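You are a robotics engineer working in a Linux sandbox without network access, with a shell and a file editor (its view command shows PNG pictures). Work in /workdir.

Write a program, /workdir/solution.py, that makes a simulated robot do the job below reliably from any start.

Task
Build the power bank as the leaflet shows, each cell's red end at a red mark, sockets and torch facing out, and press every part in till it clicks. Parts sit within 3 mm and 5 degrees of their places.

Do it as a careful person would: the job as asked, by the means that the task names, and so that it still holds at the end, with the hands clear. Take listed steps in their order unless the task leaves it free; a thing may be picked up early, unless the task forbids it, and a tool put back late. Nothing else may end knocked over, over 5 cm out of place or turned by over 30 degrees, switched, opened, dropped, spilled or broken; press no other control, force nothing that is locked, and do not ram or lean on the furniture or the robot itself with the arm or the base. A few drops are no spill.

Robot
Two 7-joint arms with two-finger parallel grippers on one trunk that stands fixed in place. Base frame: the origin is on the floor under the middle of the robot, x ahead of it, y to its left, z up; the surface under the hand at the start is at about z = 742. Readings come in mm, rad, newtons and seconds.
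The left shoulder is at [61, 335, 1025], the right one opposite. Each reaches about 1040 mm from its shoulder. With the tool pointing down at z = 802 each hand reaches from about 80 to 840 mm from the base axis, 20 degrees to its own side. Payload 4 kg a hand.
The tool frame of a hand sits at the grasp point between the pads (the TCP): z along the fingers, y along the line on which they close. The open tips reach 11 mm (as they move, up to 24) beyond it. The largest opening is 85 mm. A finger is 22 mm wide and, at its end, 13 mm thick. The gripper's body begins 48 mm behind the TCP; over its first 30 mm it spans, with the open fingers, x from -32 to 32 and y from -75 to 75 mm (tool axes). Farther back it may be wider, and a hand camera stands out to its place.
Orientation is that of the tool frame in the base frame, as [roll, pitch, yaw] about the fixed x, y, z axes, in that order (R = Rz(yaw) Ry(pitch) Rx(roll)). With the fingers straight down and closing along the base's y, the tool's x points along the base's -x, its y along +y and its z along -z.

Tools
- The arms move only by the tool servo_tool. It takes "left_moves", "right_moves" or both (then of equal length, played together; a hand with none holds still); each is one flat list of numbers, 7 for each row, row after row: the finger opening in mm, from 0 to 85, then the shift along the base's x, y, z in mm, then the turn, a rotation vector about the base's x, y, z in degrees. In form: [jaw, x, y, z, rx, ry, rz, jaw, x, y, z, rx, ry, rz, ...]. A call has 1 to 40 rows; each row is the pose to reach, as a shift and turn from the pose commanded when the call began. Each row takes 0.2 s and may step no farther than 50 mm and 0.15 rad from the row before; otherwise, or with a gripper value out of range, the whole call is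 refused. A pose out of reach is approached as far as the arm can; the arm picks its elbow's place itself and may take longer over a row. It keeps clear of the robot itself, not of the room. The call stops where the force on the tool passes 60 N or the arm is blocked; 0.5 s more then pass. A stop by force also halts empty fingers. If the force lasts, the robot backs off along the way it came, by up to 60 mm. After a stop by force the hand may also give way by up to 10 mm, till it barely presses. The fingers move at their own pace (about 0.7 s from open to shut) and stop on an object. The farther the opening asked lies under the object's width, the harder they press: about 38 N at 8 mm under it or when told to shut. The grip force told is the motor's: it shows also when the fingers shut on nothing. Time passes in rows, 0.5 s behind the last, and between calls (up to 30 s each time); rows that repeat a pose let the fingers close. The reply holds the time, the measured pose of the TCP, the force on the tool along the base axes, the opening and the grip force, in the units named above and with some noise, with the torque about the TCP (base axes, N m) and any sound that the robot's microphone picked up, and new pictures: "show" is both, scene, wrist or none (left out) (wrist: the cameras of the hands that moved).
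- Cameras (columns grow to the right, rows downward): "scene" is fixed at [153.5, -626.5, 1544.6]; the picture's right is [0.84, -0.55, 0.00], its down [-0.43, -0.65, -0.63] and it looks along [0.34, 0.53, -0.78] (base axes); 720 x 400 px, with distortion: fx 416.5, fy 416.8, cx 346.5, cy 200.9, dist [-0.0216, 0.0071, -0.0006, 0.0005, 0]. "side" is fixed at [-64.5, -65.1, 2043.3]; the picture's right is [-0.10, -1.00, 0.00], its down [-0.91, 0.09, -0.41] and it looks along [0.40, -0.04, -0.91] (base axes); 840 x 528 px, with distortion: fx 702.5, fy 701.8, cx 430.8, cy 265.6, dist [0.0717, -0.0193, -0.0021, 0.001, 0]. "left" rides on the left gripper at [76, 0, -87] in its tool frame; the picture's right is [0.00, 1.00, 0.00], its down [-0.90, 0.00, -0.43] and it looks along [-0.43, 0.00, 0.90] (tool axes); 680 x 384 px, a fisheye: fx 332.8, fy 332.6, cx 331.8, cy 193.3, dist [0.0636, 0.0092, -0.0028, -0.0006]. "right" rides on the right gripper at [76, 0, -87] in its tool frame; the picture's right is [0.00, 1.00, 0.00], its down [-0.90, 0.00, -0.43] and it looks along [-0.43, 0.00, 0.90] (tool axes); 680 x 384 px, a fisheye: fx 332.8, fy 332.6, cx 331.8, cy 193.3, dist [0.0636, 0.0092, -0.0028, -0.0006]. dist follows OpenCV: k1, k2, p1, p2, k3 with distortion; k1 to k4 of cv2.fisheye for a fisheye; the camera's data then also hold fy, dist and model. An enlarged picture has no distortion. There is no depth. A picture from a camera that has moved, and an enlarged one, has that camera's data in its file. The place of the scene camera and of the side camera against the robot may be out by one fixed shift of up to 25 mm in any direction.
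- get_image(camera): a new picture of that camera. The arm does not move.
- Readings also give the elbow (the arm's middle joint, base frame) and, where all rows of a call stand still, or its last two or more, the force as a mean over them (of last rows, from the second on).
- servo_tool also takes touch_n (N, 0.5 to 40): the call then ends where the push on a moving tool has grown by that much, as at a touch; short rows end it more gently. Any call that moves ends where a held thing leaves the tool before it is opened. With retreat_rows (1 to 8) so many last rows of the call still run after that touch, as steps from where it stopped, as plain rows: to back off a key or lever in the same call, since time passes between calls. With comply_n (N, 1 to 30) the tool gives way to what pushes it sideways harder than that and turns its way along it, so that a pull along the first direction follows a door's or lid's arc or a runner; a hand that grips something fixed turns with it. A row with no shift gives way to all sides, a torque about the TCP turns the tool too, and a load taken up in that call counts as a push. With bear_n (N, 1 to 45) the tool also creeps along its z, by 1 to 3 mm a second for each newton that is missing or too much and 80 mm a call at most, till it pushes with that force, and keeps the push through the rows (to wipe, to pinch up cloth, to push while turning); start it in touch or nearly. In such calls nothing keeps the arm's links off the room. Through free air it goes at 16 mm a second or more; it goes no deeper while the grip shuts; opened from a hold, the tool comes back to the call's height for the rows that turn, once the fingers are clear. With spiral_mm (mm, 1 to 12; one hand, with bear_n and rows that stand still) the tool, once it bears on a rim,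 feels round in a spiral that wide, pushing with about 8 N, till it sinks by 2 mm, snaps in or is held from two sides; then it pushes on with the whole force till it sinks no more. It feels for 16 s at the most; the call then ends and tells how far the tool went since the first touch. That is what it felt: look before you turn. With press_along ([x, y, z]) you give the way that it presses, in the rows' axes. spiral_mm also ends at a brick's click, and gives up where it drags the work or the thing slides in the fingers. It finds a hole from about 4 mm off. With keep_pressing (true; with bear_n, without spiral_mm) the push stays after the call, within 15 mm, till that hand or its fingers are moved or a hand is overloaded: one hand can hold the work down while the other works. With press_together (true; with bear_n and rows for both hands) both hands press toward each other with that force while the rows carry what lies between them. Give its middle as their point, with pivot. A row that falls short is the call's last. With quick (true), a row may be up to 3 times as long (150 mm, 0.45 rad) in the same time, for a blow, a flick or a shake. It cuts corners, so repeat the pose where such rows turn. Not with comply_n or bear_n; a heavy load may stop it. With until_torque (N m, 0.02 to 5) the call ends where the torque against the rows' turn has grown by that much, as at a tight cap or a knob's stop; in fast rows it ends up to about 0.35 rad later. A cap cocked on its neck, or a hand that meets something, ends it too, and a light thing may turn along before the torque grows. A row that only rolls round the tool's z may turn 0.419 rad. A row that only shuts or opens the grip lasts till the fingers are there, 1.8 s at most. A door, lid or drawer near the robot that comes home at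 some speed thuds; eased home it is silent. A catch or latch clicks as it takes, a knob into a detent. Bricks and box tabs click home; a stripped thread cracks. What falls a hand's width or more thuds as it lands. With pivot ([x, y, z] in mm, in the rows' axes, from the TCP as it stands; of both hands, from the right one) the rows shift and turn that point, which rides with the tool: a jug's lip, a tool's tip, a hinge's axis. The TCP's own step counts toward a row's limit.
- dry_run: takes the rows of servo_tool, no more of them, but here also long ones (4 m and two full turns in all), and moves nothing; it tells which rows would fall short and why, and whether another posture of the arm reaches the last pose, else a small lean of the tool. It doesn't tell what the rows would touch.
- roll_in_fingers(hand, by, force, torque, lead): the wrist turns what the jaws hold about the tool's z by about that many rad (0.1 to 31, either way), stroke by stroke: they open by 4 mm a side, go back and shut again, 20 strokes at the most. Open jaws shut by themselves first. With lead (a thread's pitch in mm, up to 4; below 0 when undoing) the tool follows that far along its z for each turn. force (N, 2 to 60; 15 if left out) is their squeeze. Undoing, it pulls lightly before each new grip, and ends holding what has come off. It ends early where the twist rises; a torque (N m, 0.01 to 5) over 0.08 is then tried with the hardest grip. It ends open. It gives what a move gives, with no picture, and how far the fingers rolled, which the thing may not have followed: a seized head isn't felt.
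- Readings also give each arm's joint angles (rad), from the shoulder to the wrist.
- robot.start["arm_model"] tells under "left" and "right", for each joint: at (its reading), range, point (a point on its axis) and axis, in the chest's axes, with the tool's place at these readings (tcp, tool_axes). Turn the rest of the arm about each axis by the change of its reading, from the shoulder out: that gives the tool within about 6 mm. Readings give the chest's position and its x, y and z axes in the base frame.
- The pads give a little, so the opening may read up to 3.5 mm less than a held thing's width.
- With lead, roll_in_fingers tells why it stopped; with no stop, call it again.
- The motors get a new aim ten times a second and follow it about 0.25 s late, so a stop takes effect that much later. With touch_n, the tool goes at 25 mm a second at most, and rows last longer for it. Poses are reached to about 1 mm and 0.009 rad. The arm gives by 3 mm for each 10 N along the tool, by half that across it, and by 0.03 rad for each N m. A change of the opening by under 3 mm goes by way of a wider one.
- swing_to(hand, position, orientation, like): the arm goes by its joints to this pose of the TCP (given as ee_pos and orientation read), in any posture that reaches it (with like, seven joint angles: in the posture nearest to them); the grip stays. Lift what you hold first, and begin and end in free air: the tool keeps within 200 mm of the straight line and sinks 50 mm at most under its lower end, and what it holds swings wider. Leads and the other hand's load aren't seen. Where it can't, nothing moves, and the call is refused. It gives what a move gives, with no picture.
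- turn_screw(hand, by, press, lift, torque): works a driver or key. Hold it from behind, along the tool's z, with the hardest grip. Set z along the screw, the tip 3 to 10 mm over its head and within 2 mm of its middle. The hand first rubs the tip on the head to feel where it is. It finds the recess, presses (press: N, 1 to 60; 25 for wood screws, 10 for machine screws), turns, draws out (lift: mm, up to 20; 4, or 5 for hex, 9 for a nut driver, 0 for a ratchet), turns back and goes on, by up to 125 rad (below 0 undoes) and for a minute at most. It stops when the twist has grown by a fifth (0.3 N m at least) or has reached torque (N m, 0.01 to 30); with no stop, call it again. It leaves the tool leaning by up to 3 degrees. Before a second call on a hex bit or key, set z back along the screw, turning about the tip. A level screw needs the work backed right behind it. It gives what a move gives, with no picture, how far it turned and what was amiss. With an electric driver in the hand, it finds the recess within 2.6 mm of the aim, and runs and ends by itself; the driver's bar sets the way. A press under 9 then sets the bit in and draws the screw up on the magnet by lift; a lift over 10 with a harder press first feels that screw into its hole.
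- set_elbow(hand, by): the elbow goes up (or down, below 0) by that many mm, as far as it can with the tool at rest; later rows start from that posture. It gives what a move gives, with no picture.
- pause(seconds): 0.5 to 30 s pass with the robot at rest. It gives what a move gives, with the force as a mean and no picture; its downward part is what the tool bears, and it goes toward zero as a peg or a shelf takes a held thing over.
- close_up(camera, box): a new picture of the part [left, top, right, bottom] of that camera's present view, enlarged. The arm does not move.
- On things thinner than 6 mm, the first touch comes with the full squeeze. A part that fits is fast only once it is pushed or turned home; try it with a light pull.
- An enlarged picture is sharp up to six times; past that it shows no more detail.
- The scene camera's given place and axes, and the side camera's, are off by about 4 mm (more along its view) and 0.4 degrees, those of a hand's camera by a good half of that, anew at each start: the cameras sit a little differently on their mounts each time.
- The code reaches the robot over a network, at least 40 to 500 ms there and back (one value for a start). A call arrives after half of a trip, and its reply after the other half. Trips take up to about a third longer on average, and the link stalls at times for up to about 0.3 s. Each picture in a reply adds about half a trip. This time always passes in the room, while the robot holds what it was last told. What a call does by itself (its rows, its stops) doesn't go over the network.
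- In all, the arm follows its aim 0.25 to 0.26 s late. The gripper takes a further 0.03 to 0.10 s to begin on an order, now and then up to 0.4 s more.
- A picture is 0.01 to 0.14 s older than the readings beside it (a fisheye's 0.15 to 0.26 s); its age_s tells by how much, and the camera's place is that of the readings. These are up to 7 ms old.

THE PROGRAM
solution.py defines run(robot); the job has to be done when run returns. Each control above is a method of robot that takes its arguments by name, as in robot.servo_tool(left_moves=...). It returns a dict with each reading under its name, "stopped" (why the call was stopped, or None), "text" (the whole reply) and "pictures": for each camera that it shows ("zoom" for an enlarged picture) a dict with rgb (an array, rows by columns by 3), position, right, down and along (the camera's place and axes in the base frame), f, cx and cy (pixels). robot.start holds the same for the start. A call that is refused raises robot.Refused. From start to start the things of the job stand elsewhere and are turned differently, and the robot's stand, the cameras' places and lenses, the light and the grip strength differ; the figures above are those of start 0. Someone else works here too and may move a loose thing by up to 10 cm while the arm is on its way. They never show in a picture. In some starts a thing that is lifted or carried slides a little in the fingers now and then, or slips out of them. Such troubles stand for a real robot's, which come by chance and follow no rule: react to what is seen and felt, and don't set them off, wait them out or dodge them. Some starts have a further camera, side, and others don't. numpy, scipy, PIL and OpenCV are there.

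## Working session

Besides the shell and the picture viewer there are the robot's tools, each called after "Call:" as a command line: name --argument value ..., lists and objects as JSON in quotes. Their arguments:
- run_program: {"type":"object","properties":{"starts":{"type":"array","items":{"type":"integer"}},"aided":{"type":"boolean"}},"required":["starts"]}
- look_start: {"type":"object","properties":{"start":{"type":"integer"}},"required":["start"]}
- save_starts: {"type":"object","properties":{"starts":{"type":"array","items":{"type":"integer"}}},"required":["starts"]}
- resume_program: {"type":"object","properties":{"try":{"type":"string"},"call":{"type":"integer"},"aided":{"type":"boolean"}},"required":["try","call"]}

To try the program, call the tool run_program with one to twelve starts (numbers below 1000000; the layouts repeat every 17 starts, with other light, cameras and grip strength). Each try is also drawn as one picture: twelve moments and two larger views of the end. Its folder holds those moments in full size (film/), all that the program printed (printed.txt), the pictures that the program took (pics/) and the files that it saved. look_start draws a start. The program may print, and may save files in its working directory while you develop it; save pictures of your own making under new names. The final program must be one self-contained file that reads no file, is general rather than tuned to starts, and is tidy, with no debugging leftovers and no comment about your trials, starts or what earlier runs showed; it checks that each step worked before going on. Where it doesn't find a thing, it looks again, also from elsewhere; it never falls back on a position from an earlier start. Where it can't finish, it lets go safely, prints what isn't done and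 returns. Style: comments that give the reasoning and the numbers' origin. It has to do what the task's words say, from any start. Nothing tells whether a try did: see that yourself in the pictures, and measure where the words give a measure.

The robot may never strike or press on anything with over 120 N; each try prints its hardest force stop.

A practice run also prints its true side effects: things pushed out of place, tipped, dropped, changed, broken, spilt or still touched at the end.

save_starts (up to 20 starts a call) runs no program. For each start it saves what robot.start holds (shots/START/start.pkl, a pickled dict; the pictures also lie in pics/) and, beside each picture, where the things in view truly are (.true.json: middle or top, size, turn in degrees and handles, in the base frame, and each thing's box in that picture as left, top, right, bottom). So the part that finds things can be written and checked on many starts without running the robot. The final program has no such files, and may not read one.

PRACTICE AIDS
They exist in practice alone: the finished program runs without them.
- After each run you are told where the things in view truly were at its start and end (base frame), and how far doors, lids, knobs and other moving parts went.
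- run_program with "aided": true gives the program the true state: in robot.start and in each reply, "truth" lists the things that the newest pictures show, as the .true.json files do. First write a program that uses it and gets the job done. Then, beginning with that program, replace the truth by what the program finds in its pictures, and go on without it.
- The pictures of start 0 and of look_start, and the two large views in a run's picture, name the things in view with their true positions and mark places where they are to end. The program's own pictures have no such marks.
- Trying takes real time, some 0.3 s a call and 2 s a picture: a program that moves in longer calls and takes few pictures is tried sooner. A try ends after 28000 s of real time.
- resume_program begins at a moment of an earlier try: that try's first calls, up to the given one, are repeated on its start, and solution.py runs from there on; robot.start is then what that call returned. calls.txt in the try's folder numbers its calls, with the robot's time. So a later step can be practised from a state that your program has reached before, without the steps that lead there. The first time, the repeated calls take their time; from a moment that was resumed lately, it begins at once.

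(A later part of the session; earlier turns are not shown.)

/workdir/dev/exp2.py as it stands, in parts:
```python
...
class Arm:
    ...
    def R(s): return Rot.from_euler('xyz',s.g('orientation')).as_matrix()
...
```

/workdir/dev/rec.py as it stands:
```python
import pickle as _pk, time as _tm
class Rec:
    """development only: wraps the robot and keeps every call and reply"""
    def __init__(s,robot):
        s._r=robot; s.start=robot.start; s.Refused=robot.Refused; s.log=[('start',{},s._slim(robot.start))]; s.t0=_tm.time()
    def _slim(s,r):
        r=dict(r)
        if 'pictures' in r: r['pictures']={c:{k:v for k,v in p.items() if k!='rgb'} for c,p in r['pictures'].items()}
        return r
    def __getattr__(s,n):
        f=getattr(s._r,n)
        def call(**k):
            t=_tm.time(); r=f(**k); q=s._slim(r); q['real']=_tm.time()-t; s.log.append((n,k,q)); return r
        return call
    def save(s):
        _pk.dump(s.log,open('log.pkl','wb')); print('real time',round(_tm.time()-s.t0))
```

View /workdir/tmp/a.png

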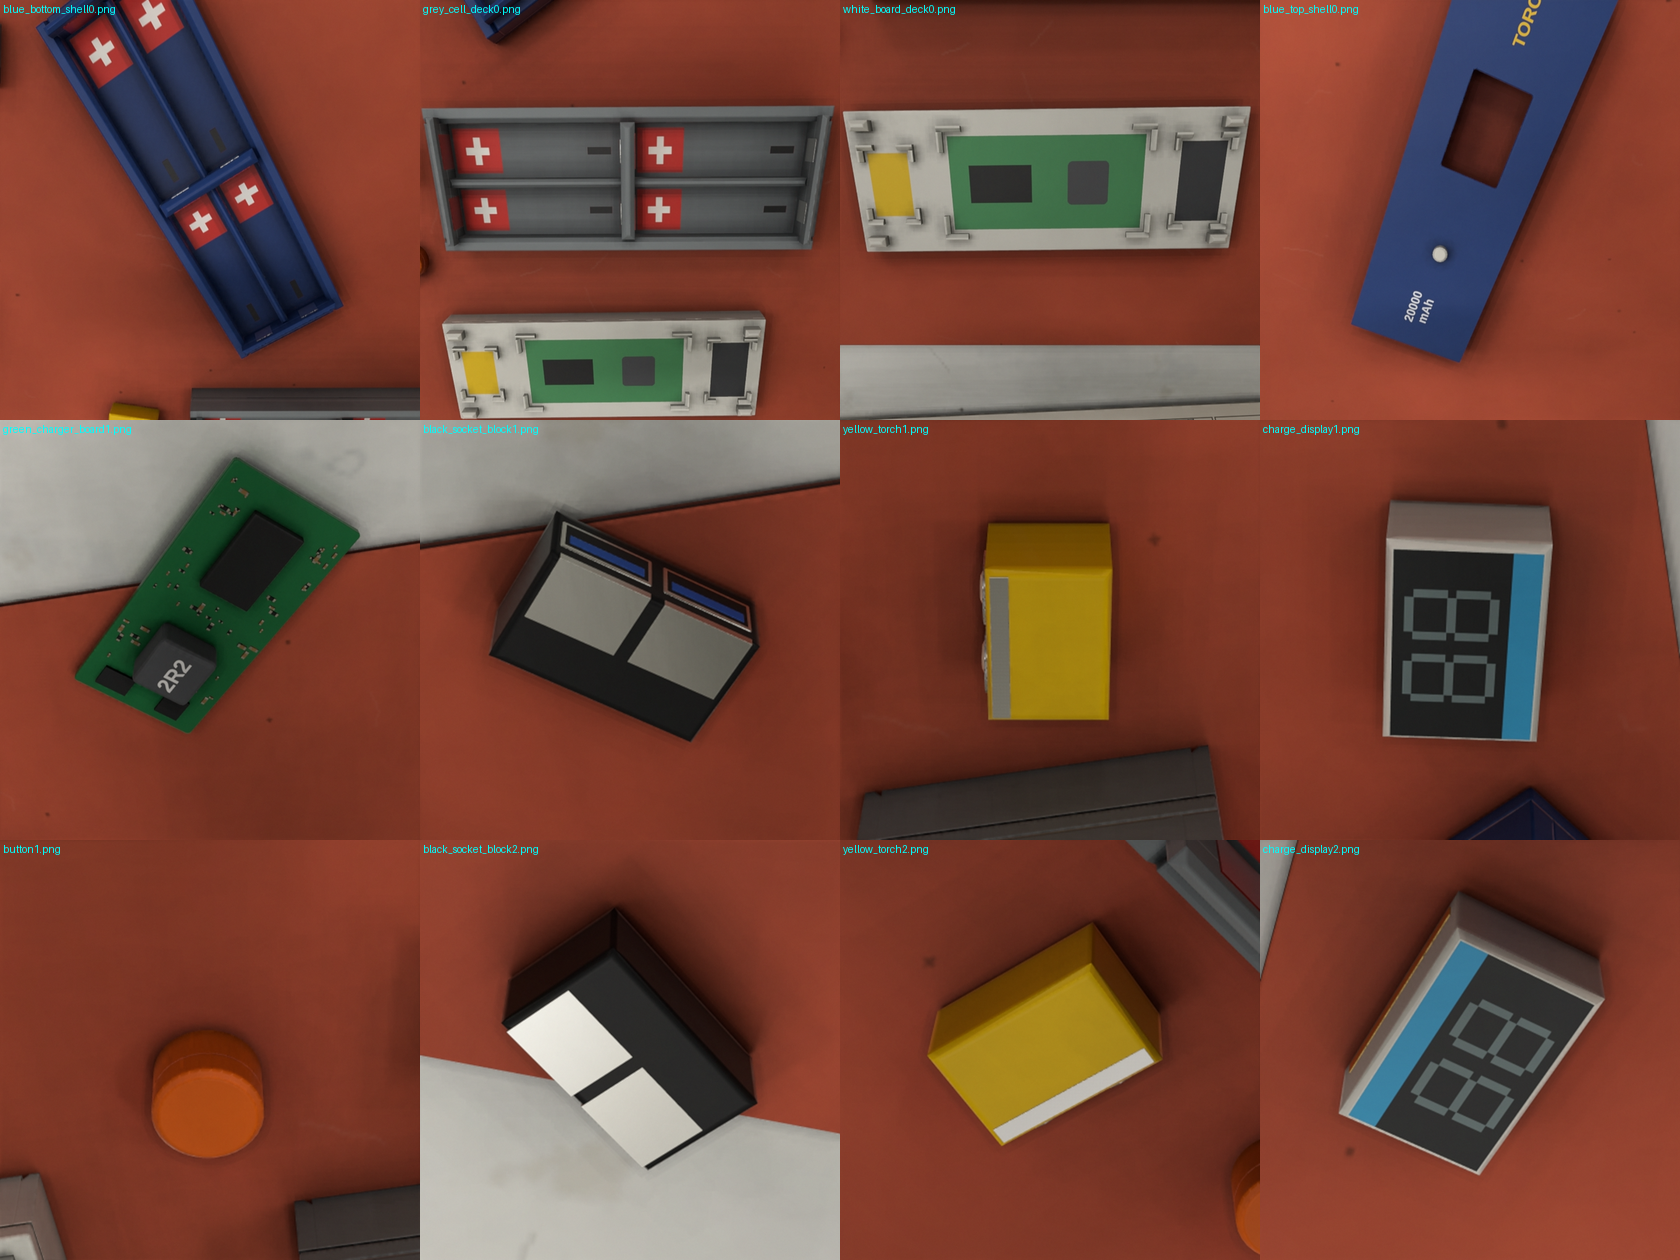

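View /workdir/tmp/b.png

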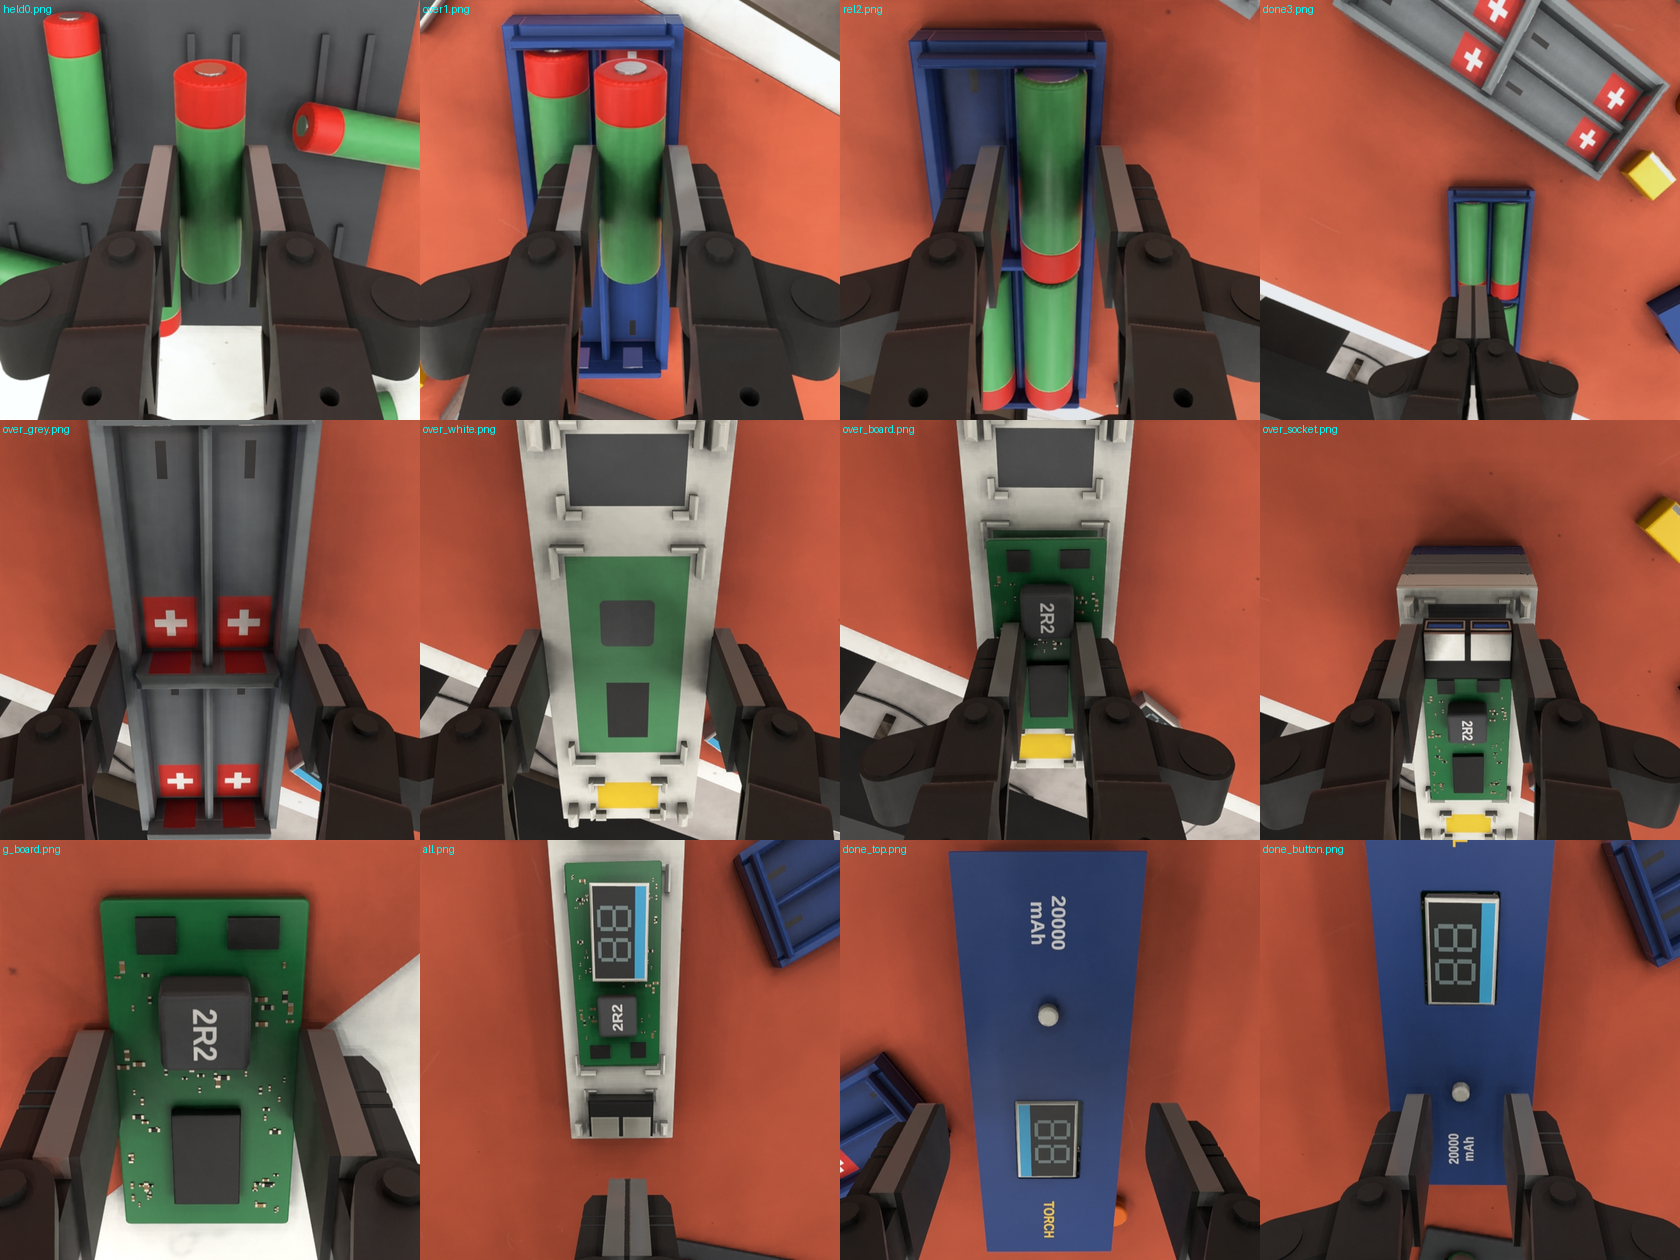

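```bash
cd /workdir && cat > tmp/q7.py <<'E'
import pickle,glob,numpy as np
from scipy.spatial.transform import Rotation as Rot
np.set_printoptions(precision=1,suppress=True,linewidth=170)
for side,sy in(('right',-335),('left',335)):
    seen=set()
    for f in sorted(glob.glob('runs/*/log.pkl')):
        for n,k,r in pickle.load(open(f,'rb')):
            if side+'_ee_pos' not in r: continue
            p=np.array(r[side+'_ee_pos']);R=Rot.from_euler('xyz',r[side+'_orientation']).as_matrix()
            if R[2,2]>-.99: continue
            yaw=np.degrees(np.arctan2(-R[1,0],-R[0,0]));az=np.degrees(np.arctan2(p[1]-sy,p[0]-61))
            q=np.degrees(r[side+'_joint angles'])
            key=(tuple((p//60).astype(int)),int(q[6]//25))
            if key in seen: continue
            seen.add(key)
            s=1 if side=='right' else -1
            print(side,p,'rel',round((yaw-az)%360),'q',q,'off',round((s*q[6]-(yaw-az))%360-180),'elb',np.array(r[side+'_elbow']))
E
python3 tmp/q7.py | awk 'NR%2==0' | head -70; cat runs/010_start0/printed.txt | grep -v '  go' | cut -c1-330 | head -70; python3 -c "
import pickle;s=pickle.load(open('/workdir/shots/0/start.pkl','rb'));print(s['arm_model']['left']); print(s.keys())"
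```

```text
right [ 600.3 -348.5  849.1] rel 21 q [  28.2   53.2   58.7   83.7  -46.6   69.8 -123.4] off 35 elb [ 364.3 -175.4 1269.8]
right [ 599.8 -348.5  775. ] rel 22 q [  27.1   59.3   55.    86.9  -52.2   62.2 -119.4] off 39 elb [ 387.2 -175.6 1234.6]
right [ 600.4 -349.4  774.8] rel 21 q [  26.4   58.8   54.    87.   -52.    61.7 -119.8] off 39 elb [ 386.7 -175.2 1237.5]
right [ 601.1 -301.7  900. ] rel 16 q [  32.3   48.2   57.4   80.   -40.9   73.9 -132.7] off 31 elb [ 331.5 -169.3 1298.7]
right [564.8 -98.7 831.8] rel 20 q [  50.4   52.8   50.1   81.2  -42.1   65.6 -129.2] off 31 elb [ 281.5  -74.  1273.8]
right [527.4 -98.1 831.7] rel 108 q [ 44.1  43.9  30.1  88.5 -25.1  54.7 -51.5] off 21 elb [ 276.9 -131.5 1324.6]
right [ 534.7 -127.2  859.9] rel 201 q [19.9 38.7 -4.9 87.4  3.6 54.  19.3] off -2 elb [ 309.4 -245.8 1353.3]
right [ 397.5 -522.5  998.7] rel 39 q [  22.6   26.2   75.9  101.4  -26.6   73.6 -110.4] off 31 elb [ 240.1 -265.7 1397.6]
right [ 509.8 -111.2  820.2] rel 244 q [24.7 40.3 -1.5 93.2  1.1 46.5 63.7] off 0 elb [ 310.8 -224.6 1346.9]
right [ 386.1 -175.7  860.8] rel 184 q [ 36.8  22.8  15.  118.3  -8.5  40.2  13.7] off 10 elb [ 194.7 -235.7 1412.1]
right [ 400.3 -480.2  947.9] rel 63 q [ 24.4  24.   66.4 110.2 -25.4  61.9 -87.6] off 29 elb [ 224.8 -264.4 1405.6]
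right [ 595.6 -119.8  817. ] rel 249 q [20.1 48.6 -2.4 75.8  2.5 55.5 67.5] off -1 elb [ 356.6 -226.8 1302.6]
right [ 597.  -121.6  766.3] rel 250 q [19.4 53.  -2.9 77.1  2.8 49.9 68.2] off -1 elb [ 378.  -222.9 1278.1]
right [ 391.5 -449.8  815.6] rel 245 q [-11.8  27.6  11.1 123.  -10.5  30.   76.6] off 12 elb [ 250.1 -376.2 1394.9]
right [ 481.9 -446.9  859.3] rel 66 q [ 19.4  39.4  54.6 105.1 -38.5  56.4 -77.2] off 37 elb [ 316.2 -245.9 1346.1]
right [ 481.6 -446.6  770.7] rel 66 q [ 14.   47.5  45.9 109.  -48.2  45.3 -69.9] off 44 elb [ 367.2 -262.  1305.6]
right [ 436.9 -145.3  838.3] rel 184 q [ 34.1  30.9  11.5 108.7  -8.9  41.5  13. ] off 9 elb [ 243.6 -213.3 1385.6]
right [ 504.6 -213.8  820.5] rel 155 q [ 27.9  37.   20.  102.5 -17.4  43.3  -8.7] off 16 elb [ 289.5 -214.6 1358.9]
right [ 333.7 -205.5  859.1] rel 4 q [  74.1   28.    67.4  130.1  -37.7   44.9 -130.7] off 45 elb [ 123.3 -136.9 1393.2]
right [ 333.6 -205.   829.1] rel 5 q [  68.7   31.5   61.   132.2  -44.7   40.4 -124.9] off 51 elb [ 152.  -124.  1380.6]
right [ 337.6 -269.1  818.8] rel 243 q [ 18.4  21.7   7.5 134.4  -6.   24.1  70.9] off 7 elb [ 207.3 -285.6 1412.1]
right [ 338.6 -268.1  768.3] rel 243 q [ 16.2  31.1   5.3 136.5 -12.4  13.   77.2] off 14 elb [ 270.4 -274.7 1388.1]
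right [ 369.9 -185.1  834.3] rel 184 q [ 39.1  24.7  18.6 123.6 -13.8  33.7  19.6] off 15 elb [ 200.4 -224.6 1405.9]
right [ 335.  -204.3  834.5] rel 184 q [ 42.   21.5  22.8 130.5 -16.5  30.9  23.3] off 19 elb [ 178.9 -232.  1416.2]
right [ 492.2 -335.6  819.3] rel 158 q [ 21.8  37.1  33.7 107.9 -29.   43.9   5.8] off 28 elb [ 301.2 -238.5 1357.5]
right [ 545.2 -207.8  860. ] rel 15 q [  49.6   50.9   65.    92.5  -48.8   69.2 -124. ] off 41 elb [ 278.1  -82.7 1285.5]
right [ 546.3 -208.8  769.6] rel 15 q [  47.2   58.9   59.2   95.8  -57.    60.8 -119.5] off 45 elb [ 314.7  -68.9 1236.8]
right [ 509.7 -155.4  821.1] rel 69 q [ 48.2  44.4  44.   98.2 -37.6  53.  -78.5] off 33 elb [ 264.2 -113.1 1322. ]
right [ 391.  -451.1  830.1] rel 245 q [-17.5  25.4   3.8 122.   -3.3  32.3  69.6] off 5 elb [ 232.9 -391.5 1405.6]
right [ 482.1 -448.5  830.6] rel 66 q [ 15.9  40.4  48.3 106.9 -38.6  50.4 -77.7] off 36 elb [ 327.4 -261.3 1342.8]
right [509.3 -51.4 829.5] rel 238 q [25.7 42.9 -9.7 86.2  7.9 51.4 52.1] off -5 elb [ 323.3 -213.8 1333.6]
right [ 510.8 -129.3  840.6] rel 246 q [ 15.8  38.8 -12.7  92.9  10.3  49.8  57.7] off -8 elb [ 314.  -261.6 1353.7]
right [508.4 -48.6 873.5] rel 58 q [  52.8   42.3   36.2   84.5  -26.7   62.  -100.4] off 22 elb [ 237.5 -105.1 1333.6]
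right [ 493.3 -335.7  768.6] rel 158 q [  7.8  40.4  12.8 109.  -15.7  32.5  -6.6] off 15 elb [ 331.8 -300.  1343. ]
right [ 548.3 -209.6  778.2] rel 196 q [13.  44.6  0.1 94.3 -1.9 40.9 18.6] off 3 elb [ 347.2 -269.4 1323.4]
right [ 450.1 -249.9  859.7] rel 78 q [   4.2   26.9   -9.8  111.2    6.6   42.4 -107.9] off -6 elb [ 248.1 -320.7 1398.6]
right [ 452.8 -240.   818.2] rel 76 q [   6.4   32.    -8.8  112.7    8.    35.8 -110.4] off -7 elb [ 283.4 -310.3 1381.9]
left [ 447.3  327.8 1049.4] rel 1 q [-19.7  13.  -24.8  92.5   5.5  75.7 174. ] off 5 elb [ 143.1  367.6 1434.8]
left [424.4 112.3 826.6] rel 108 q [ 26.1  32.9  -6.6 108.1   5.7  39.5  67. ] off 5 elb [ 265.   233.3 1378.2]
left [ 359.1 -202.4  829.8] rel 91 q [ 52.8  53.5 -16.9  64.6  15.   64.   80.3] off 9 elb [ 267.1   64.  1273.7]
left [521.6  89.9 828.8] rel 105 q [22.  42.1 -8.7 88.1  7.4 50.3 69.7] off 5 elb [ 318.7  228.6 1338.8]
left [ 421.4 -166.1  828.9] rel 264 q [ 65.5  53.9  25.9  65.1 -23.   65.8 -69.3] off -15 elb [ 205.8   20.5 1269.8]
left [466.9 192.4 777.4] rel 96 q [ 11.7  39.3 -10.1 109.1  12.2  32.5  73.1] off 10 elb [ 322.2  280.8 1348.3]
left [421.1 149.6 900.1] rel 27 q [  4.1  26.5 -30.9 106.3  17.   51.9 137.3] off 16 elb [ 243.9  320.3 1403.5]
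left [398.2 324.6 818.9] rel 179 q [ 11.   26.3  13.6 124.8 -12.1  30.4  14.6] off -13 elb [ 243.8  300.1 1400.9]
left [ 359.9 -201.6  860.7] rel 91 q [ 50.2  52.3 -23.1  62.9  19.5  68.4  77.9] off 11 elb [ 277.5   77.3 1282.7]
left [629.1 133.3 860.4] rel 86 q [ 10.9  50.4 -17.   65.3  13.8  66.4  85.6] off 8 elb [ 378.9  275.6 1296.9]
left [628.4 130.6 772.7] rel 87 q [ 11.8  56.5 -15.5  70.   15.9  55.3  83.6] off 10 elb [ 400.8  263.3 1257.7]
left [366.1 139.1 828.1] rel 185 q [ 34.7  26.6   4.  120.3  -3.4  33.2  -0.4] off -4 elb [ 219.5  228.1 1401.2]
left [366.6 139.6 778.4] rel 184 q [ 33.7  33.6   2.9 122.4  -3.9  24.1   0.6] off -5 elb [ 254.3  207.5 1375.5]
left [ 421.2 -166.9  860.1] rel 84 q [ 42.9  53.1 -25.4  62.1  21.9  68.9  82.9] off 13 elb [ 309.9  108.6 1282.5]
left [ 419.1 -167.8  831. ] rel 85 q [ 43.1  55.2 -25.   63.4  22.4  66.   82.3] off 13 elb [ 314.9   99.8 1268. ]
left [513.7 173.7 826.9] rel 125 q [13.1 38.4 -9.2 96.5  8.1 46.2 48.7] off 6 elb [ 315.9  277.3 1355.1]
left [ 409.5 -148.4  860.6] rel 264 q [ 62.6  48.   17.8  69.3 -14.5  64.7 -73.8] off -10 elb [ 211.4   53.1 1304.9]
left [419.9 300.3 949.8] rel 5 q [-17.8  16.  -27.7 109.2   8.6  56.8 166.4] off 8 elb [ 165.5  368.5 1430.8]
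PART white 0
  grip 0 51.2 37.3 [ 597.5 -122.   766.4] [-0.2  0.4  0.5]
touch at 1.8000000000000682
   >> snap
   PRESS 47.5/1.8 46.5/3.0snap [ 509.5 -109.9] [ 0.21 -0.33]
  grip 59 59.0 0.1 [ 509.6 -109.9  787.4] [-1.1  0.  -0.9]
press at 0 0
   PRESS 58.2/2.4 58.1/6.1 58.0/8.7 58.0/10.5 57.9/14.0 57.9/16.3 57.8/19.9 57.8/21.6 [ 511.1 -110.2] [-4.51 -3.11]
press at -30 0
   PRESS 58.0/2.2 57.9/6.2 57.8/8.7 57.8/10.1 57.7/13.8 57.6/17.6 57.6/19.1 57.5/22.5 57.5/24.2 58.0/28.6 [511.8 -81. ] [-6.54 -4.12]
press at -44 0
   PRESS 58.6/1.9 58.5/5.2 58.2/7.8 58.2/10.2 58.1/11.7 58.0/13.3 57.9/17.2 57.9/21.1 57.8/23.0 57.8/24.5 57.8/27.8 [510.7 -65.6] [-5.73 -3.71]
press at 44 0
   PRESS 60.7/2.0 60.4/5.9 60.2/8.8 60.0/12.2 59.7/13.7 59.7/16.6 59.4/20.5 59.2/22.5 59.0/23.7 58.7/28.0 [ 511.4 -153.1] [-5.31 -2.01]
press at -59 0
   PRESS 60.4/3.0 60.2/5.0 59.9/7.3 59.6/8.6 59.3/11.1 58.8/12.8 58.3/15.5 58.2/18.6 58.1/20.2 58.1/22.2 58.0/23.6 58.0/25.2 [509.4 -52. ] [-4.44 -2.66]
press at 0 0
   PRESS 58.3/2.4 58.2/6.2 58.1/8.3 58.1/10.6 58.0/14.1 57.9/17.3 57.9/19.3 57.9/21.2 [ 510.3 -109.5] [-4.15 -1.94]
PART board 0
  grip 0 35.8 37.9 [ 393.6 -450.6  765.3] [0.1 0.3 2.3]
touch at 1.67999999999995
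  grip 44 44.3 0.1 [ 511.7 -109.9  802.6] [-1.3  0.3  0.5]
press at -16 0
   PRESS 70.4/3.4 70.4/3.9 70.3/7.3 70.3/10.0 70.3/9.8 70.3/11.3 [510.1 -93.3] [-1.03 -0.09]
PART socket 0
  grip 0 30.1 37.7 [ 482.2 -446.2  773. ] [0.3 0.1 2.2]
touch at 0.5
  grip 38 38.0 0.1 [510.6 -51.5 809.5] [ 0.4  0.4 -0.2]
press at -59 0
   >> snap
   PRESS 69.4/0.7 69.3/2.1 69.3/4.5 69.3/4.6 69.2/5.5 69.2/7.7 69.2/9.8 69.2/11.3 [509.2 -50.4] [-2.85 -1.56]
PART torch 180
  grip 0 24.0 37.8 [ 503.7 -212.2  768.7] [1.2 2.1 3.3]
touch at -2.9500000000000455
  grip 32 32.1 0.1 [ 510.1 -171.   805.9] [0.  0.6 0.2]
press at 60 0
   >> snap
   PRESS 71.3/2.3 70.4/3.0snap [ 510. -170.] [-0.16 -0.1 ]
PART display 0
  grip 0 21.3 37.3 [ 338.3 -269.   770.3] [0.7 0.1 0.1]
touch at 1.9249999999999545
  grip 29 28.9 0.0 [ 510.2 -128.   812. ] [ 0.5 -0.8 -0.6]
press at 18 0
   PRESS 75.7/0.8 75.5/1.9 75.3/4.3 75.2/6.1 75.1/7.7 75.0/9.2 74.7/11.3 [ 511.6 -127.6] [-0.92  0.36]
press at 18 0
   PRESS 75.4/2.2 75.1/6.0 75.1/8.1 75.0/9.6 74.8/11.6 74.7/14.7 74.7/16.5 74.4/19.9 74.4/21.4 74.1/23.2 74.0/26.5 [ 514.2 -126.8] [-0.18  0.4 ]
press at 60 0
   >> pop
   PRESS 70.4/3.7 70.3/5.7 70.3/8.4 70.3/10.2 70.1/13.7pop 70.1/17.7 70.0/19.7 69.9/23.2 69.9/25.3 [ 511.5 -169.7] [-4.96 -1.89]
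press at -59 0
   PRESS 69.2/2.3 69.2/6.6 69.2/8.3 69.1/9.6 69.1/13.3 69.0/17.0 69.0/18.7 69.0/22.6 69.0/23.5 68.9/25.3 [510.9 -48.7] [-4.96 -3.03]
PART top 0
  grip 0 51.0 37.1 [ 493.3 -335.7  768.5] [-0.3  0.5 -0.2]
   >> snap
touch at 4.100000000000023
   >> snap
   PRESS 65.6/0.9 65.2/1.9 64.4/3.8 64.2/5.3 60.9/2.7snap [ 510.1 -110.1] [ 0.48 -0.39]
  grip 59 58.9 0.0 [ 510.1 -110.1  802.9] [ 0.5  1.  -0.5]
PART button 180
   >> pop
  grip 0 0.0 30.8 [ 551.7 -200.   786.6] [-1.3  7.  27.6]
touch at -1.1555555555555657
   PRESS 77.8/2.0 77.7/4.2 77.6/6.3 77.5/8.2 77.5/10.0 77.5/11.6 77.5/13.3 77.3/14.9 77.3/16.9 [511.  -83.6] [-3.44 -1.05]
  grip 22 22.1 0.0 [510.7 -83.8 819.7] [0.5 0.  0.7]
real time 304
{'at': [0.28274, 0.61854, -0.44087, 1.02817, 0.25028, 1.54235, 2.48413], 'range': [[-3.05433, 3.05433], [-2.19911, 2.19911], [-3.05433, 3.05433], [0.03491, 2.53073], [-3.05433, 3.05433], [-2.04204, 2.04204], [-3.05433, 3.05433]], 'point': [[60.0, 330.0, -128.4], [61.5, 335.2, 0.0], [180.4, 307.2, 171.4], [293.9, 268.3, 344.4], [455.1, 136.1, 340.0], [538.8, 71.3, 337.0], [538.7, 71.1, 169.6]], 'axis': [[0.0, 0.0, -1.0], [0.279, 0.9603, 0.0], [0.5569, -0.1618, 0.8147], [0.5862, 0.7714, -0.2475], [0.7915, -0.6106, -0.0284], [0.6108, 0.7918, 0.0], [0.0, 0.0, -1.0]], 'slides': [False, False, False, False, False, False, False], 'tcp': [538.7, 71.1, 27.5], 'tool_axes': [[-1.0, -0.0004, 0.0], [-0.0004, 1.0, 0.0], [0.0, 0.0, -1.0]]}
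dict_keys(['stopped', 'text', 'clock', 'left_ee_pos', 'left_orientation', 'left_force', 'left_moment', 'left_opening', 'left_gripper_force', 'left_joint angles', 'left_elbow', 'right_ee_pos', 'right_orientation', 'right_force', 'right_moment', 'right_opening', 'right_gripper_force', 'right_joint angles', 'right_elbow', 'chest position', 'chest axes', 'pictures', 'arm_model'])
```

```bash
mkdir -p /workdir/src /workdir/data && cd /workdir && cat > src/10_geo.py <<'E'
import itertools

import cv2
import numpy as np
from scipy.spatial.transform import Rotation

# ---------------------------------------------------------------- poses
# Poses are 4 x 4 matrices; lengths are in mm and angles in degrees.


def pose(shift=(0, 0, 0), turn=(0, 0, 0)):
    """A shift with a turn that is given as a rotation vector."""
    T = np.eye(4)
    T[:3, :3] = Rotation.from_rotvec(np.array(turn, float), degrees=True).as_matrix()
    T[:3, 3] = shift
    return T


def flat(x, y, z, yaw=0):
    return pose((x, y, z), (0, 0, yaw))


def raised(T, height):
    return pose((0, 0, height)) @ T


def apply(T, points):
    return np.asarray(points, float) @ T[:3, :3].T + T[:3, 3]


def turn_of(T):
    return Rotation.from_matrix(T[:3, :3]).as_rotvec(degrees=True)


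def yaw_of(T):
    return np.degrees(np.arctan2(T[1, 0], T[0, 0]))


def wrap(angle):
    return (angle + 180) % 360 - 180


def unit(v):
    return v / (np.linalg.norm(v, axis=-1, keepdims=True) + 1e-12)


inverse = np.linalg.inv
norm = np.linalg.norm
DOWN = pose(turn=(0, 180, 0))  # the tool with its fingers straight down
E
cat > dev/collect.py <<'E'
import pickle
from PIL import Image
WRIST=310
def tip(w): return np.interp(w,[0,18,30,40,51,65,75,85],[24,24.2,23.7,22.4,20.8,17.6,14.6,10.9])
class Arm:
    def __init__(s,robot,side):
        s.robot=robot;s.side=side;s.sign=1 if side=='right' else -1
        s.shoulder=np.array(robot.start['arm_model'][side]['point'][1])+robot.start['chest position']
        s.reply=robot.start;s.aim=s.tool;s.jaw=85
    def read(s,k): return np.array(s.reply[s.side+'_'+k])
    @property
    def tool(s):
        return pose(s.read('ee_pos'),Rotation.from_euler('xyz',s.read('orientation')).as_rotvec(degrees=True))
    def polar(s,T):
        w=apply(T,(0,0,-WRIST))-s.shoulder
        az=np.degrees(np.arctan2(w[1],w[0]))
        axis=np.cross((0,0,-1),T[:3,2]);lean=unit(axis)*np.degrees(np.arcsin(norm(axis)))
        yaw=yaw_of(pose(turn=-lean)@T@DOWN)
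        return np.array([norm(w[:2]),az,T[2,3],(yaw-az)%360,lean[0],lean[1]])
    def unpolar(s,c):
        r,az,z,roll=c[:4]
        T=pose(turn=(c[4],c[5],0))@flat(0,0,0,az+roll)@DOWN
        T[:2,3]=s.shoulder[:2]+r*np.array([np.cos(np.radians(az)),np.sin(np.radians(az))])+WRIST*T[:2,2];T[2,3]=z
        return T
    def here(s):
        c=s.polar(s.aim);q=s.sign*np.degrees(s.read('joint angles')[6])+170
        c[3]=q+wrap(c[3]-q);return c
    def go(s,T,jaw=None,step=35,still=0,**k):
        if jaw is not None: s.jaw=jaw
        a,b=s.here(),s.polar(T)
        if abs(wrap(b[3]-a[3]))<15: b[3]=a[3]+wrap(b[3]-a[3])
        P=[s.unpolar(a+(b-a)*t) for t in np.linspace(0,1,11)]
        n=int(10*max(max(norm(q[:3,3]-p[:3,3])/step,norm(turn_of(q@inverse(p)))/8) for p,q in zip(P,P[1:])))+1
        P=[s.unpolar(a+(b-a)*(i+1)/n) for i in range(n)]+[T]*still
        for i in range(0,len(P),40):
            rows=[[s.jaw,*(p[:3,3]-s.aim[:3,3]),*turn_of(p@inverse(s.aim))] for p in P[i:i+40]]
            s.reply=s.robot.servo_tool(**{s.side+'_moves':[float(x) for x in np.ravel(rows)]},**k);s.aim=P[i:i+40][-1]
        e=s.tool[:3,3]-T[:3,3];ea=norm(turn_of(s.tool@inverse(T)))
        if s.reply['stopped'] or norm(e)>2.5 or ea>1.5:
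            print('OFF',s.side,np.round(b),np.round(e,1),round(ea,1),s.reply['stopped'],np.degrees(s.read('joint angles')).round());s.aim=s.tool
    def view(s,point,h,roll,ang=10,tilt=0):
        d=np.array(point[:2])-s.shoulder[:2];az=np.degrees(np.arctan2(d[1],d[0]))
        return flat(*point,az+roll)@DOWN@pose(turn=(tilt,0,0))@pose((h*np.tan(np.radians(ang))-76,0,87-h))
def project(p,X):
    X=np.atleast_2d(X)-p['position']
    x,y,z=X@p['right'],X@p['down'],X@p['along']
    r=np.hypot(x,y)+1e-9;th=np.arctan2(r,z);k=p['dist']
    d=th*(1+k[0]*th**2+k[1]*th**4+k[2]*th**6+k[3]*th**8)
    return np.c_[p['cx']+p['f']*d*x/r,p['cy']+p['fy']*d*y/r]
def main(robot):
    L,R=Arm(robot,'left'),Arm(robot,'right');out=[];truth={}
    def keep(tag,a,r,key):
        p=r['pictures'][key];p=dict(p);p['rgb']=cv2.imencode('.png',p['rgb'])[1]
        out.append(dict(tag=tag,side=a.side,pic=p,tool=a.tool,jaw=float(a.read('opening')),truth=r.get('truth')))
        for t in r.get('truth') or []: truth[(t['name'],round(t['centre'][0]/1),round(t['centre'][1]/1))]=t
        return r['pictures'][key]
    def shot(tag,a,pts=None):
        p=keep(tag,a,robot.get_image(camera=a.side),a.side)
        if pts is not None:
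            uv=project(p,pts);lo,hi=uv.min(0),uv.max(0);c=(lo+hi)/2;h=np.maximum((hi-lo)/2+12,60)
            box=np.clip([*(c-h),*(c+h)],0,[680,384,680,384])
            keep(tag+'_z',a,robot.close_up(camera=a.side,box=[int(x) for x in box]),'zoom')
    def corners(t):
        return apply(flat(*t['centre'],t['yaw']),np.array(list(itertools.product((-.5,.5),repeat=3)))*t['size'])
    park=lambda a:a.go(flat(430,-400*a.sign,1000,90*a.sign)@DOWN)
    park(L)
    for a in (R,L):
        for y in (430,300,170,40):
            a.go(flat(440,-y*a.sign,1000,90*a.sign)@DOWN,still=2);shot('survey',a)
        sh=[t for t in truth.values() if 'bottom' in t['name']]
        if sh:
            sh=sh[0];c=[*sh['centre'][:2],750]
            for h,roll,ang,tilt in ((260,90,10,0),(190,60,12,0),(200,140,12,0),(190,220,12,0),(190,300,12,0),(260,270,10,0)):
                a.go(a.view(c,h,roll,ang,tilt),still=2);shot('cal',a,corners(sh))
        n=0
        for t in list(truth.values()):
            if (t['centre'][1]>60)!=(a is L) or 'bottom' in t['name']: continue
            if 'green cell' in t['name']:
                n+=1
                if n>3: continue
            c=t['centre'];d=np.array(c[:2])-a.shoulder[:2]
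            a.go(a.view(c,215,180 if norm(d)<450 and 0 else 90 if norm(d)>300 else 60,10),still=2);shot('look',a,corners(t))
        a.go(raised(a.aim,1000-a.aim[2,3]));park(a)
    pickle.dump((out,list(truth.values())),open('data.pkl','wb'))
def run(robot):
    robot=Rec(robot)
    try: main(robot)
    finally: robot.save()
E
cat dev/rec.py src/10_geo.py dev/collect.py > solution.py
```

```text
(no output)
```

Call:
run_program --starts '[1,2,3,4]' --aided true

```text
start 1: the program ran to its end; ended at 131 s after 90 calls; force stops 0; side effects: none; picture: runs/012_start1/film.png
truly, at the start (base frame, mm): blue bottom shell middle [339.0, -66.0, 751.0], turned -90.0 degrees; green cell middle [301.0, 210.0, 755.0], turned 1.0 degrees; green cell middle [327.0, 354.0, 749.0], turned 20.0 degrees; green cell middle [463.0, 221.0, 758.0], turned -129.0 degrees; green cell middle [566.0, 196.0, 751.0], turned -43.0 degrees; grey cell deck middle [452.0, -63.0, 756.0], turned -88.0 degrees; green cell middle [309.0, 50.0, 751.0], turned -11.0 degrees; green cell middle [380.0, 120.0, 755.0], turned -90.0 degrees; green cell middle [437.0, 92.0, 757.0], turned 69.0 degrees; green cell middle [579.0, 109.0, 751.0], turned 5.0 degrees; white board deck middle [558.0, 3.0, 751.0], turned 88.0 degrees; green charger board middle [414.0, -253.0, 747.0], turned 138.0 degrees; black socket block middle [564.0, -349.0, 747.0], turned 161.0 degrees; yellow torch middle [533.0, -133.0, 748.0], turned -99.0 degrees; charge display middle [320.0, -192.0, 747.0], turned -83.0 degrees; blue top shell middle [455.0, -400.0, 752.0], turned -130.0 degrees
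truly, at the end (base frame, mm): blue bottom shell middle [339.0, -66.0, 751.0], turned -90.0 degrees; green cell middle [301.0, 210.0, 755.0], turned 1.0 degrees; green cell middle [327.0, 354.0, 749.0], turned 20.0 degrees; green cell middle [463.0, 221.0, 758.0], turned -129.0 degrees; green cell middle [566.0, 196.0, 751.0], turned -43.0 degrees; grey cell deck middle [452.0, -63.0, 756.0], turned -88.0 degrees; green cell middle [309.0, 50.0, 751.0], turned -11.0 degrees; green cell middle [380.0, 120.0, 755.0], turned -90.0 degrees; green cell middle [437.0, 92.0, 757.0], turned 69.0 degrees; green cell middle [579.0, 109.0, 751.0], turned 5.0 degrees; white board deck middle [558.0, 3.0, 751.0], turned 88.0 degrees; green charger board middle [414.0, -253.0, 747.0], turned 138.0 degrees; black socket block middle [564.0, -349.0, 747.0], turned 161.0 degrees; yellow torch middle [533.0, -133.0, 748.0], turned -99.0 degrees; charge display middle [320.0, -192.0, 747.0], turned -83.0 degrees; blue top shell middle [455.0, -400.0, 752.0], turned -130.0 degrees
real time 130

start 2: the program ran to its end; ended at 117 s after 90 calls; force stops 0; side effects: none; picture: runs/012_start2/film.png
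truly, at the start (base frame, mm): blue bottom shell middle [347.0, -56.0, 751.0], turned 88.0 degrees; green cell middle [373.0, 185.0, 755.0], turned -89.0 degrees; green cell middle [423.0, 186.0, 755.0], turned 91.0 degrees; green cell middle [350.0, 319.0, 749.0], turned 129.0 degrees; green cell middle [529.0, 245.0, 754.0], turned 47.0 degrees; grey cell deck middle [466.0, -86.0, 756.0], turned 90.0 degrees; green cell middle [375.0, 95.0, 755.0], turned -89.0 degrees; green cell middle [425.0, 96.0, 755.0], turned -89.0 degrees; green cell middle [514.0, 11.0, 751.0], turned 22.0 degrees; green cell middle [640.0, 169.0, 751.0], turned -24.0 degrees; white board deck middle [603.0, 28.0, 751.0], turned -91.0 degrees; green charger board middle [600.0, -198.0, 747.0], turned 47.0 degrees; black socket block middle [404.0, -75.0, 747.0], turned 15.0 degrees; yellow torch middle [467.0, -200.0, 748.0], turned 99.0 degrees; charge display middle [364.0, -299.0, 747.0], turned -122.0 degrees; blue top shell middle [514.0, -299.0, 752.0], turned 14.0 degrees
truly, at the end (base frame, mm): blue bottom shell middle [347.0, -56.0, 751.0], turned 88.0 degrees; green cell middle [373.0, 185.0, 755.0], turned -89.0 degrees; green cell middle [423.0, 186.0, 755.0], turned 91.0 degrees; green cell middle [350.0, 319.0, 749.0], turned 129.0 degrees; green cell middle [529.0, 245.0, 754.0], turned 47.0 degrees; grey cell deck middle [466.0, -86.0, 756.0], turned 90.0 degrees; green cell middle [375.0, 95.0, 755.0], turned -89.0 degrees; green cell middle [425.0, 96.0, 755.0], turned -89.0 degrees; green cell middle [514.0, 11.0, 751.0], turned 22.0 degrees; green cell middle [640.0, 169.0, 751.0], turned -24.0 degrees; white board deck middle [603.0, 28.0, 751.0], turned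 -91.0 degrees; green charger board middle [600.0, -198.0, 747.0], turned 47.0 degrees; black socket block middle [404.0, -75.0, 747.0], turned 15.0 degrees; yellow torch middle [467.0, -200.0, 748.0], turned 99.0 degrees; charge display middle [364.0, -299.0, 747.0], turned -122.0 degrees; blue top shell middle [514.0, -299.0, 752.0], turned 14.0 degrees
OFF right [ 382.    5. 1000.   85.    0.   -0.] [ 0.1 -2.   2.5] 0.1 None [ 14.  12.  13. 101.  -3.  67. -91.]
OFF right [ 414.   24. 1000.   66.    0.   -0.] [-0.5  1.2 -3.3] 0.1 None [  29.   17.    8.   96.   -2.   67. -111.]
OFF right [558.  18. 875.  86.   0.   0.] [ 0.9 -0.8  3.2] 0.3 None [ 16.  42.  -2.  77.   1.  61. -94.]
OFF right [433.  42. 875.  85.   0.   0.] [ 0.8  3.4 -0.9] 0.4 None [  37.   29.   -7.  104.    5.   48. -100.]
OFF right [ 457.    9. 1000.   85.    0.    0.] [-2.7 -0.4 -1.6] 0.4 None [ 10.  22.   2.  88.  -1.  70. -93.]
OFF left [ 392.   14. 1000.  256.   -0.   -0.] [-1.2 -2.2  0.9] 0.1 None [ -5.  14.  13.  99.  -3.  67. -72.]
OFF left [ 382.   -5. 1000.  275.   -0.   -0.] [1.1 1.9 1.9] 0.1 None [ 10.  13.   7. 101.  -2.  67. -92.]
OFF left [487. -50. 923.  86.   0.  -0.] [-1.  -0.7 -3.8] 0.1 None [ 18.  42. -56.  89.  37.  68.  63.]
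OFF left [350. -19. 883.  84.   0.  -0.] [3.  0.7 0.7] 0.2 None [-15.  25. -44. 117.  24.  46.  72.]
OFF left [395. -17. 883.  84.   0.  -0.] [-2.6 -0.   0.5] 0.4 None [-13.  30. -41. 110.  25.  50.  71.]
OFF left [ 312.    3. 1000.   54.    0.   -0.] [ 1.3 -1.  -3.1] 0.5 None [-56.  10. -59. 111.   9.  64. 116.]
OFF left [ 376.   10. 1000.  260.   -0.   -0.] [-0.8  2.1  3.3] 0.5 None [-27.  13. -19. 101.   5.  67. -84.]
real time 127

start 3: the program ran to its end; ended at 125 s after 87 calls; force stops 0; side effects: none; picture: runs/012_start3/film.png
truly, at the start (base frame, mm): blue bottom shell middle [350.0, 22.0, 751.0], turned -98.0 degrees; green cell middle [330.0, 296.0, 755.0], turned -98.0 degrees; green cell middle [380.0, 290.0, 755.0], turned 82.0 degrees; green cell middle [444.0, 276.0, 758.0], turned 127.0 degrees; green cell middle [567.0, 181.0, 751.0], turned 32.0 degrees; grey cell deck middle [457.0, -2.0, 756.0], turned -111.0 degrees; green cell middle [319.0, 207.0, 755.0], turned -98.0 degrees; green cell middle [387.0, 180.0, 755.0], turned 57.0 degrees; green cell middle [444.0, 113.0, 751.0], turned -4.0 degrees; green cell middle [467.0, 187.0, 755.0], turned 82.0 degrees; white board deck middle [568.0, 28.0, 751.0], turned -91.0 degrees; green charger board middle [339.0, -304.0, 747.0], turned 9.0 degrees; black socket block middle [275.0, 89.0, 747.0], turned 126.0 degrees; yellow torch middle [409.0, -112.0, 748.0], turned 26.0 degrees; charge display middle [417.0, -248.0, 747.0], turned -151.0 degrees; blue top shell middle [641.0, -241.0, 751.0], turned 39.0 degrees
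truly, at the end (base frame, mm): blue bottom shell middle [350.0, 22.0, 751.0], turned -98.0 degrees; green cell middle [330.0, 296.0, 755.0], turned -98.0 degrees; green cell middle [380.0, 290.0, 755.0], turned 82.0 degrees; green cell middle [444.0, 276.0, 758.0], turned 127.0 degrees; green cell middle [567.0, 181.0, 751.0], turned 32.0 degrees; grey cell deck middle [457.0, -2.0, 756.0], turned -111.0 degrees; green cell middle [319.0, 207.0, 755.0], turned -98.0 degrees; green cell middle [387.0, 180.0, 755.0], turned 57.0 degrees; green cell middle [444.0, 113.0, 751.0], turned -4.0 degrees; green cell middle [467.0, 187.0, 755.0], turned 82.0 degrees; white board deck middle [568.0, 28.0, 751.0], turned -91.0 degrees; green charger board middle [339.0, -304.0, 747.0], turned 9.0 degrees; black socket block middle [275.0, 89.0, 747.0], turned 126.0 degrees; yellow torch middle [409.0, -112.0, 748.0], turned 26.0 degrees; charge display middle [417.0, -248.0, 747.0], turned -151.0 degrees; blue top shell middle [641.0, -241.0, 751.0], turned 39.0 degrees
OFF right [369.  20. 875.  84.   0.   0.] [-0.8 -3.  -1.6] 0.3 None [ 22.  21.   5. 116.  -3.  42. -91.]
OFF right [589.  13. 879.  86.   0.   0.] [2.  3.1 0.2] 0.4 None [ 17.  46.   8.  68.  -6.  66. -90.]
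OFF right [ 592.   13. 1000.   86.   -0.   -0.] [-1.3 -1.4  1.8] 0.1 None [ 17.  41.   9.  55.  -5.  85. -90.]
real time 124

start 4: the program ran to its end; ended at 115 s after 87 calls; force stops 0; side effects: none; picture: runs/012_start4/film.png
truly, at the start (base frame, mm): blue bottom shell middle [251.0, -150.0, 751.0], turned -81.0 degrees; green cell middle [241.0, 236.0, 753.0], turned 134.0 degrees; green cell middle [371.0, 404.0, 749.0], turned 138.0 degrees; green cell middle [394.0, 275.0, 755.0], turned 84.0 degrees; green cell middle [465.0, 312.0, 755.0], turned 163.0 degrees; grey cell deck middle [421.0, -7.0, 756.0], turned -92.0 degrees; green cell middle [259.0, 152.0, 755.0], turned -117.0 degrees; green cell middle [335.0, 191.0, 755.0], turned -96.0 degrees; green cell middle [384.0, 185.0, 755.0], turned -96.0 degrees; green cell middle [417.0, 128.0, 754.0], turned -91.0 degrees; white board deck middle [527.0, 11.0, 751.0], turned -87.0 degrees; green charger board middle [328.0, -319.0, 747.0], turned 103.0 degrees; black socket block middle [467.0, -388.0, 745.0], turned 113.0 degrees; yellow torch middle [325.0, -126.0, 748.0], turned 40.0 degrees; charge display middle [345.0, -18.0, 747.0], turned 59.0 degrees; blue top shell middle [437.0, -209.0, 752.0], turned 65.0 degrees
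truly, at the end (base frame, mm): blue bottom shell middle [251.0, -150.0, 751.0], turned -81.0 degrees; green cell middle [241.0, 236.0, 753.0], turned 134.0 degrees; green cell middle [371.0, 404.0, 749.0], turned 138.0 degrees; green cell middle [394.0, 275.0, 755.0], turned 84.0 degrees; green cell middle [465.0, 312.0, 755.0], turned 163.0 degrees; grey cell deck middle [421.0, -7.0, 756.0], turned -92.0 degrees; green cell middle [259.0, 152.0, 755.0], turned -117.0 degrees; green cell middle [335.0, 191.0, 755.0], turned -96.0 degrees; green cell middle [384.0, 185.0, 755.0], turned -96.0 degrees; green cell middle [417.0, 128.0, 754.0], turned -91.0 degrees; white board deck middle [527.0, 11.0, 751.0], turned -87.0 degrees; green charger board middle [328.0, -319.0, 747.0], turned 103.0 degrees; black socket block middle [467.0, -388.0, 745.0], turned 113.0 degrees; yellow torch middle [325.0, -126.0, 748.0], turned 40.0 degrees; charge display middle [345.0, -18.0, 747.0], turned 59.0 degrees; blue top shell middle [437.0, -209.0, 752.0], turned 65.0 degrees
OFF right [265.  51. 923.  83.   0.   0.] [-3.  -1.8  0.7] 0.2 None [ 65.   3.  16. 129.  -1.  48. -94.]
OFF right [283.  51. 853.  54.   0.   0.] [2.6 1.3 0.3] 0.3 None [  67.   17.   22.  132.  -11.   33. -112.]
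OFF right [409.  -2. 873.  85.   0.  -0.] [-1.7  0.8 -1.7] 0.3 None [ 17.  28.  27. 109. -17.  47. -78.]
OFF right [337.  45. 876.  84.   0.   0.] [ 1.  -0.7  2.9] 0.4 None [ 54.  18.  13. 121.  -6.  42. -89.]
OFF right [ 396.   24. 1000.   84.    0.    0.] [ 0.9 -1.1 -2.1] 0.4 None [ 39.  15.  20.  99.  -6.  67. -88.]
real time 123
```

```bash
ls /workdir/runs
```

```text
002_start0
003_start0
004_start0
005_start0
006_start0
007_start0
008_start0
009_start0
010_start0
011_start0
012_start1
012_start2
012_start3
012_start4
```

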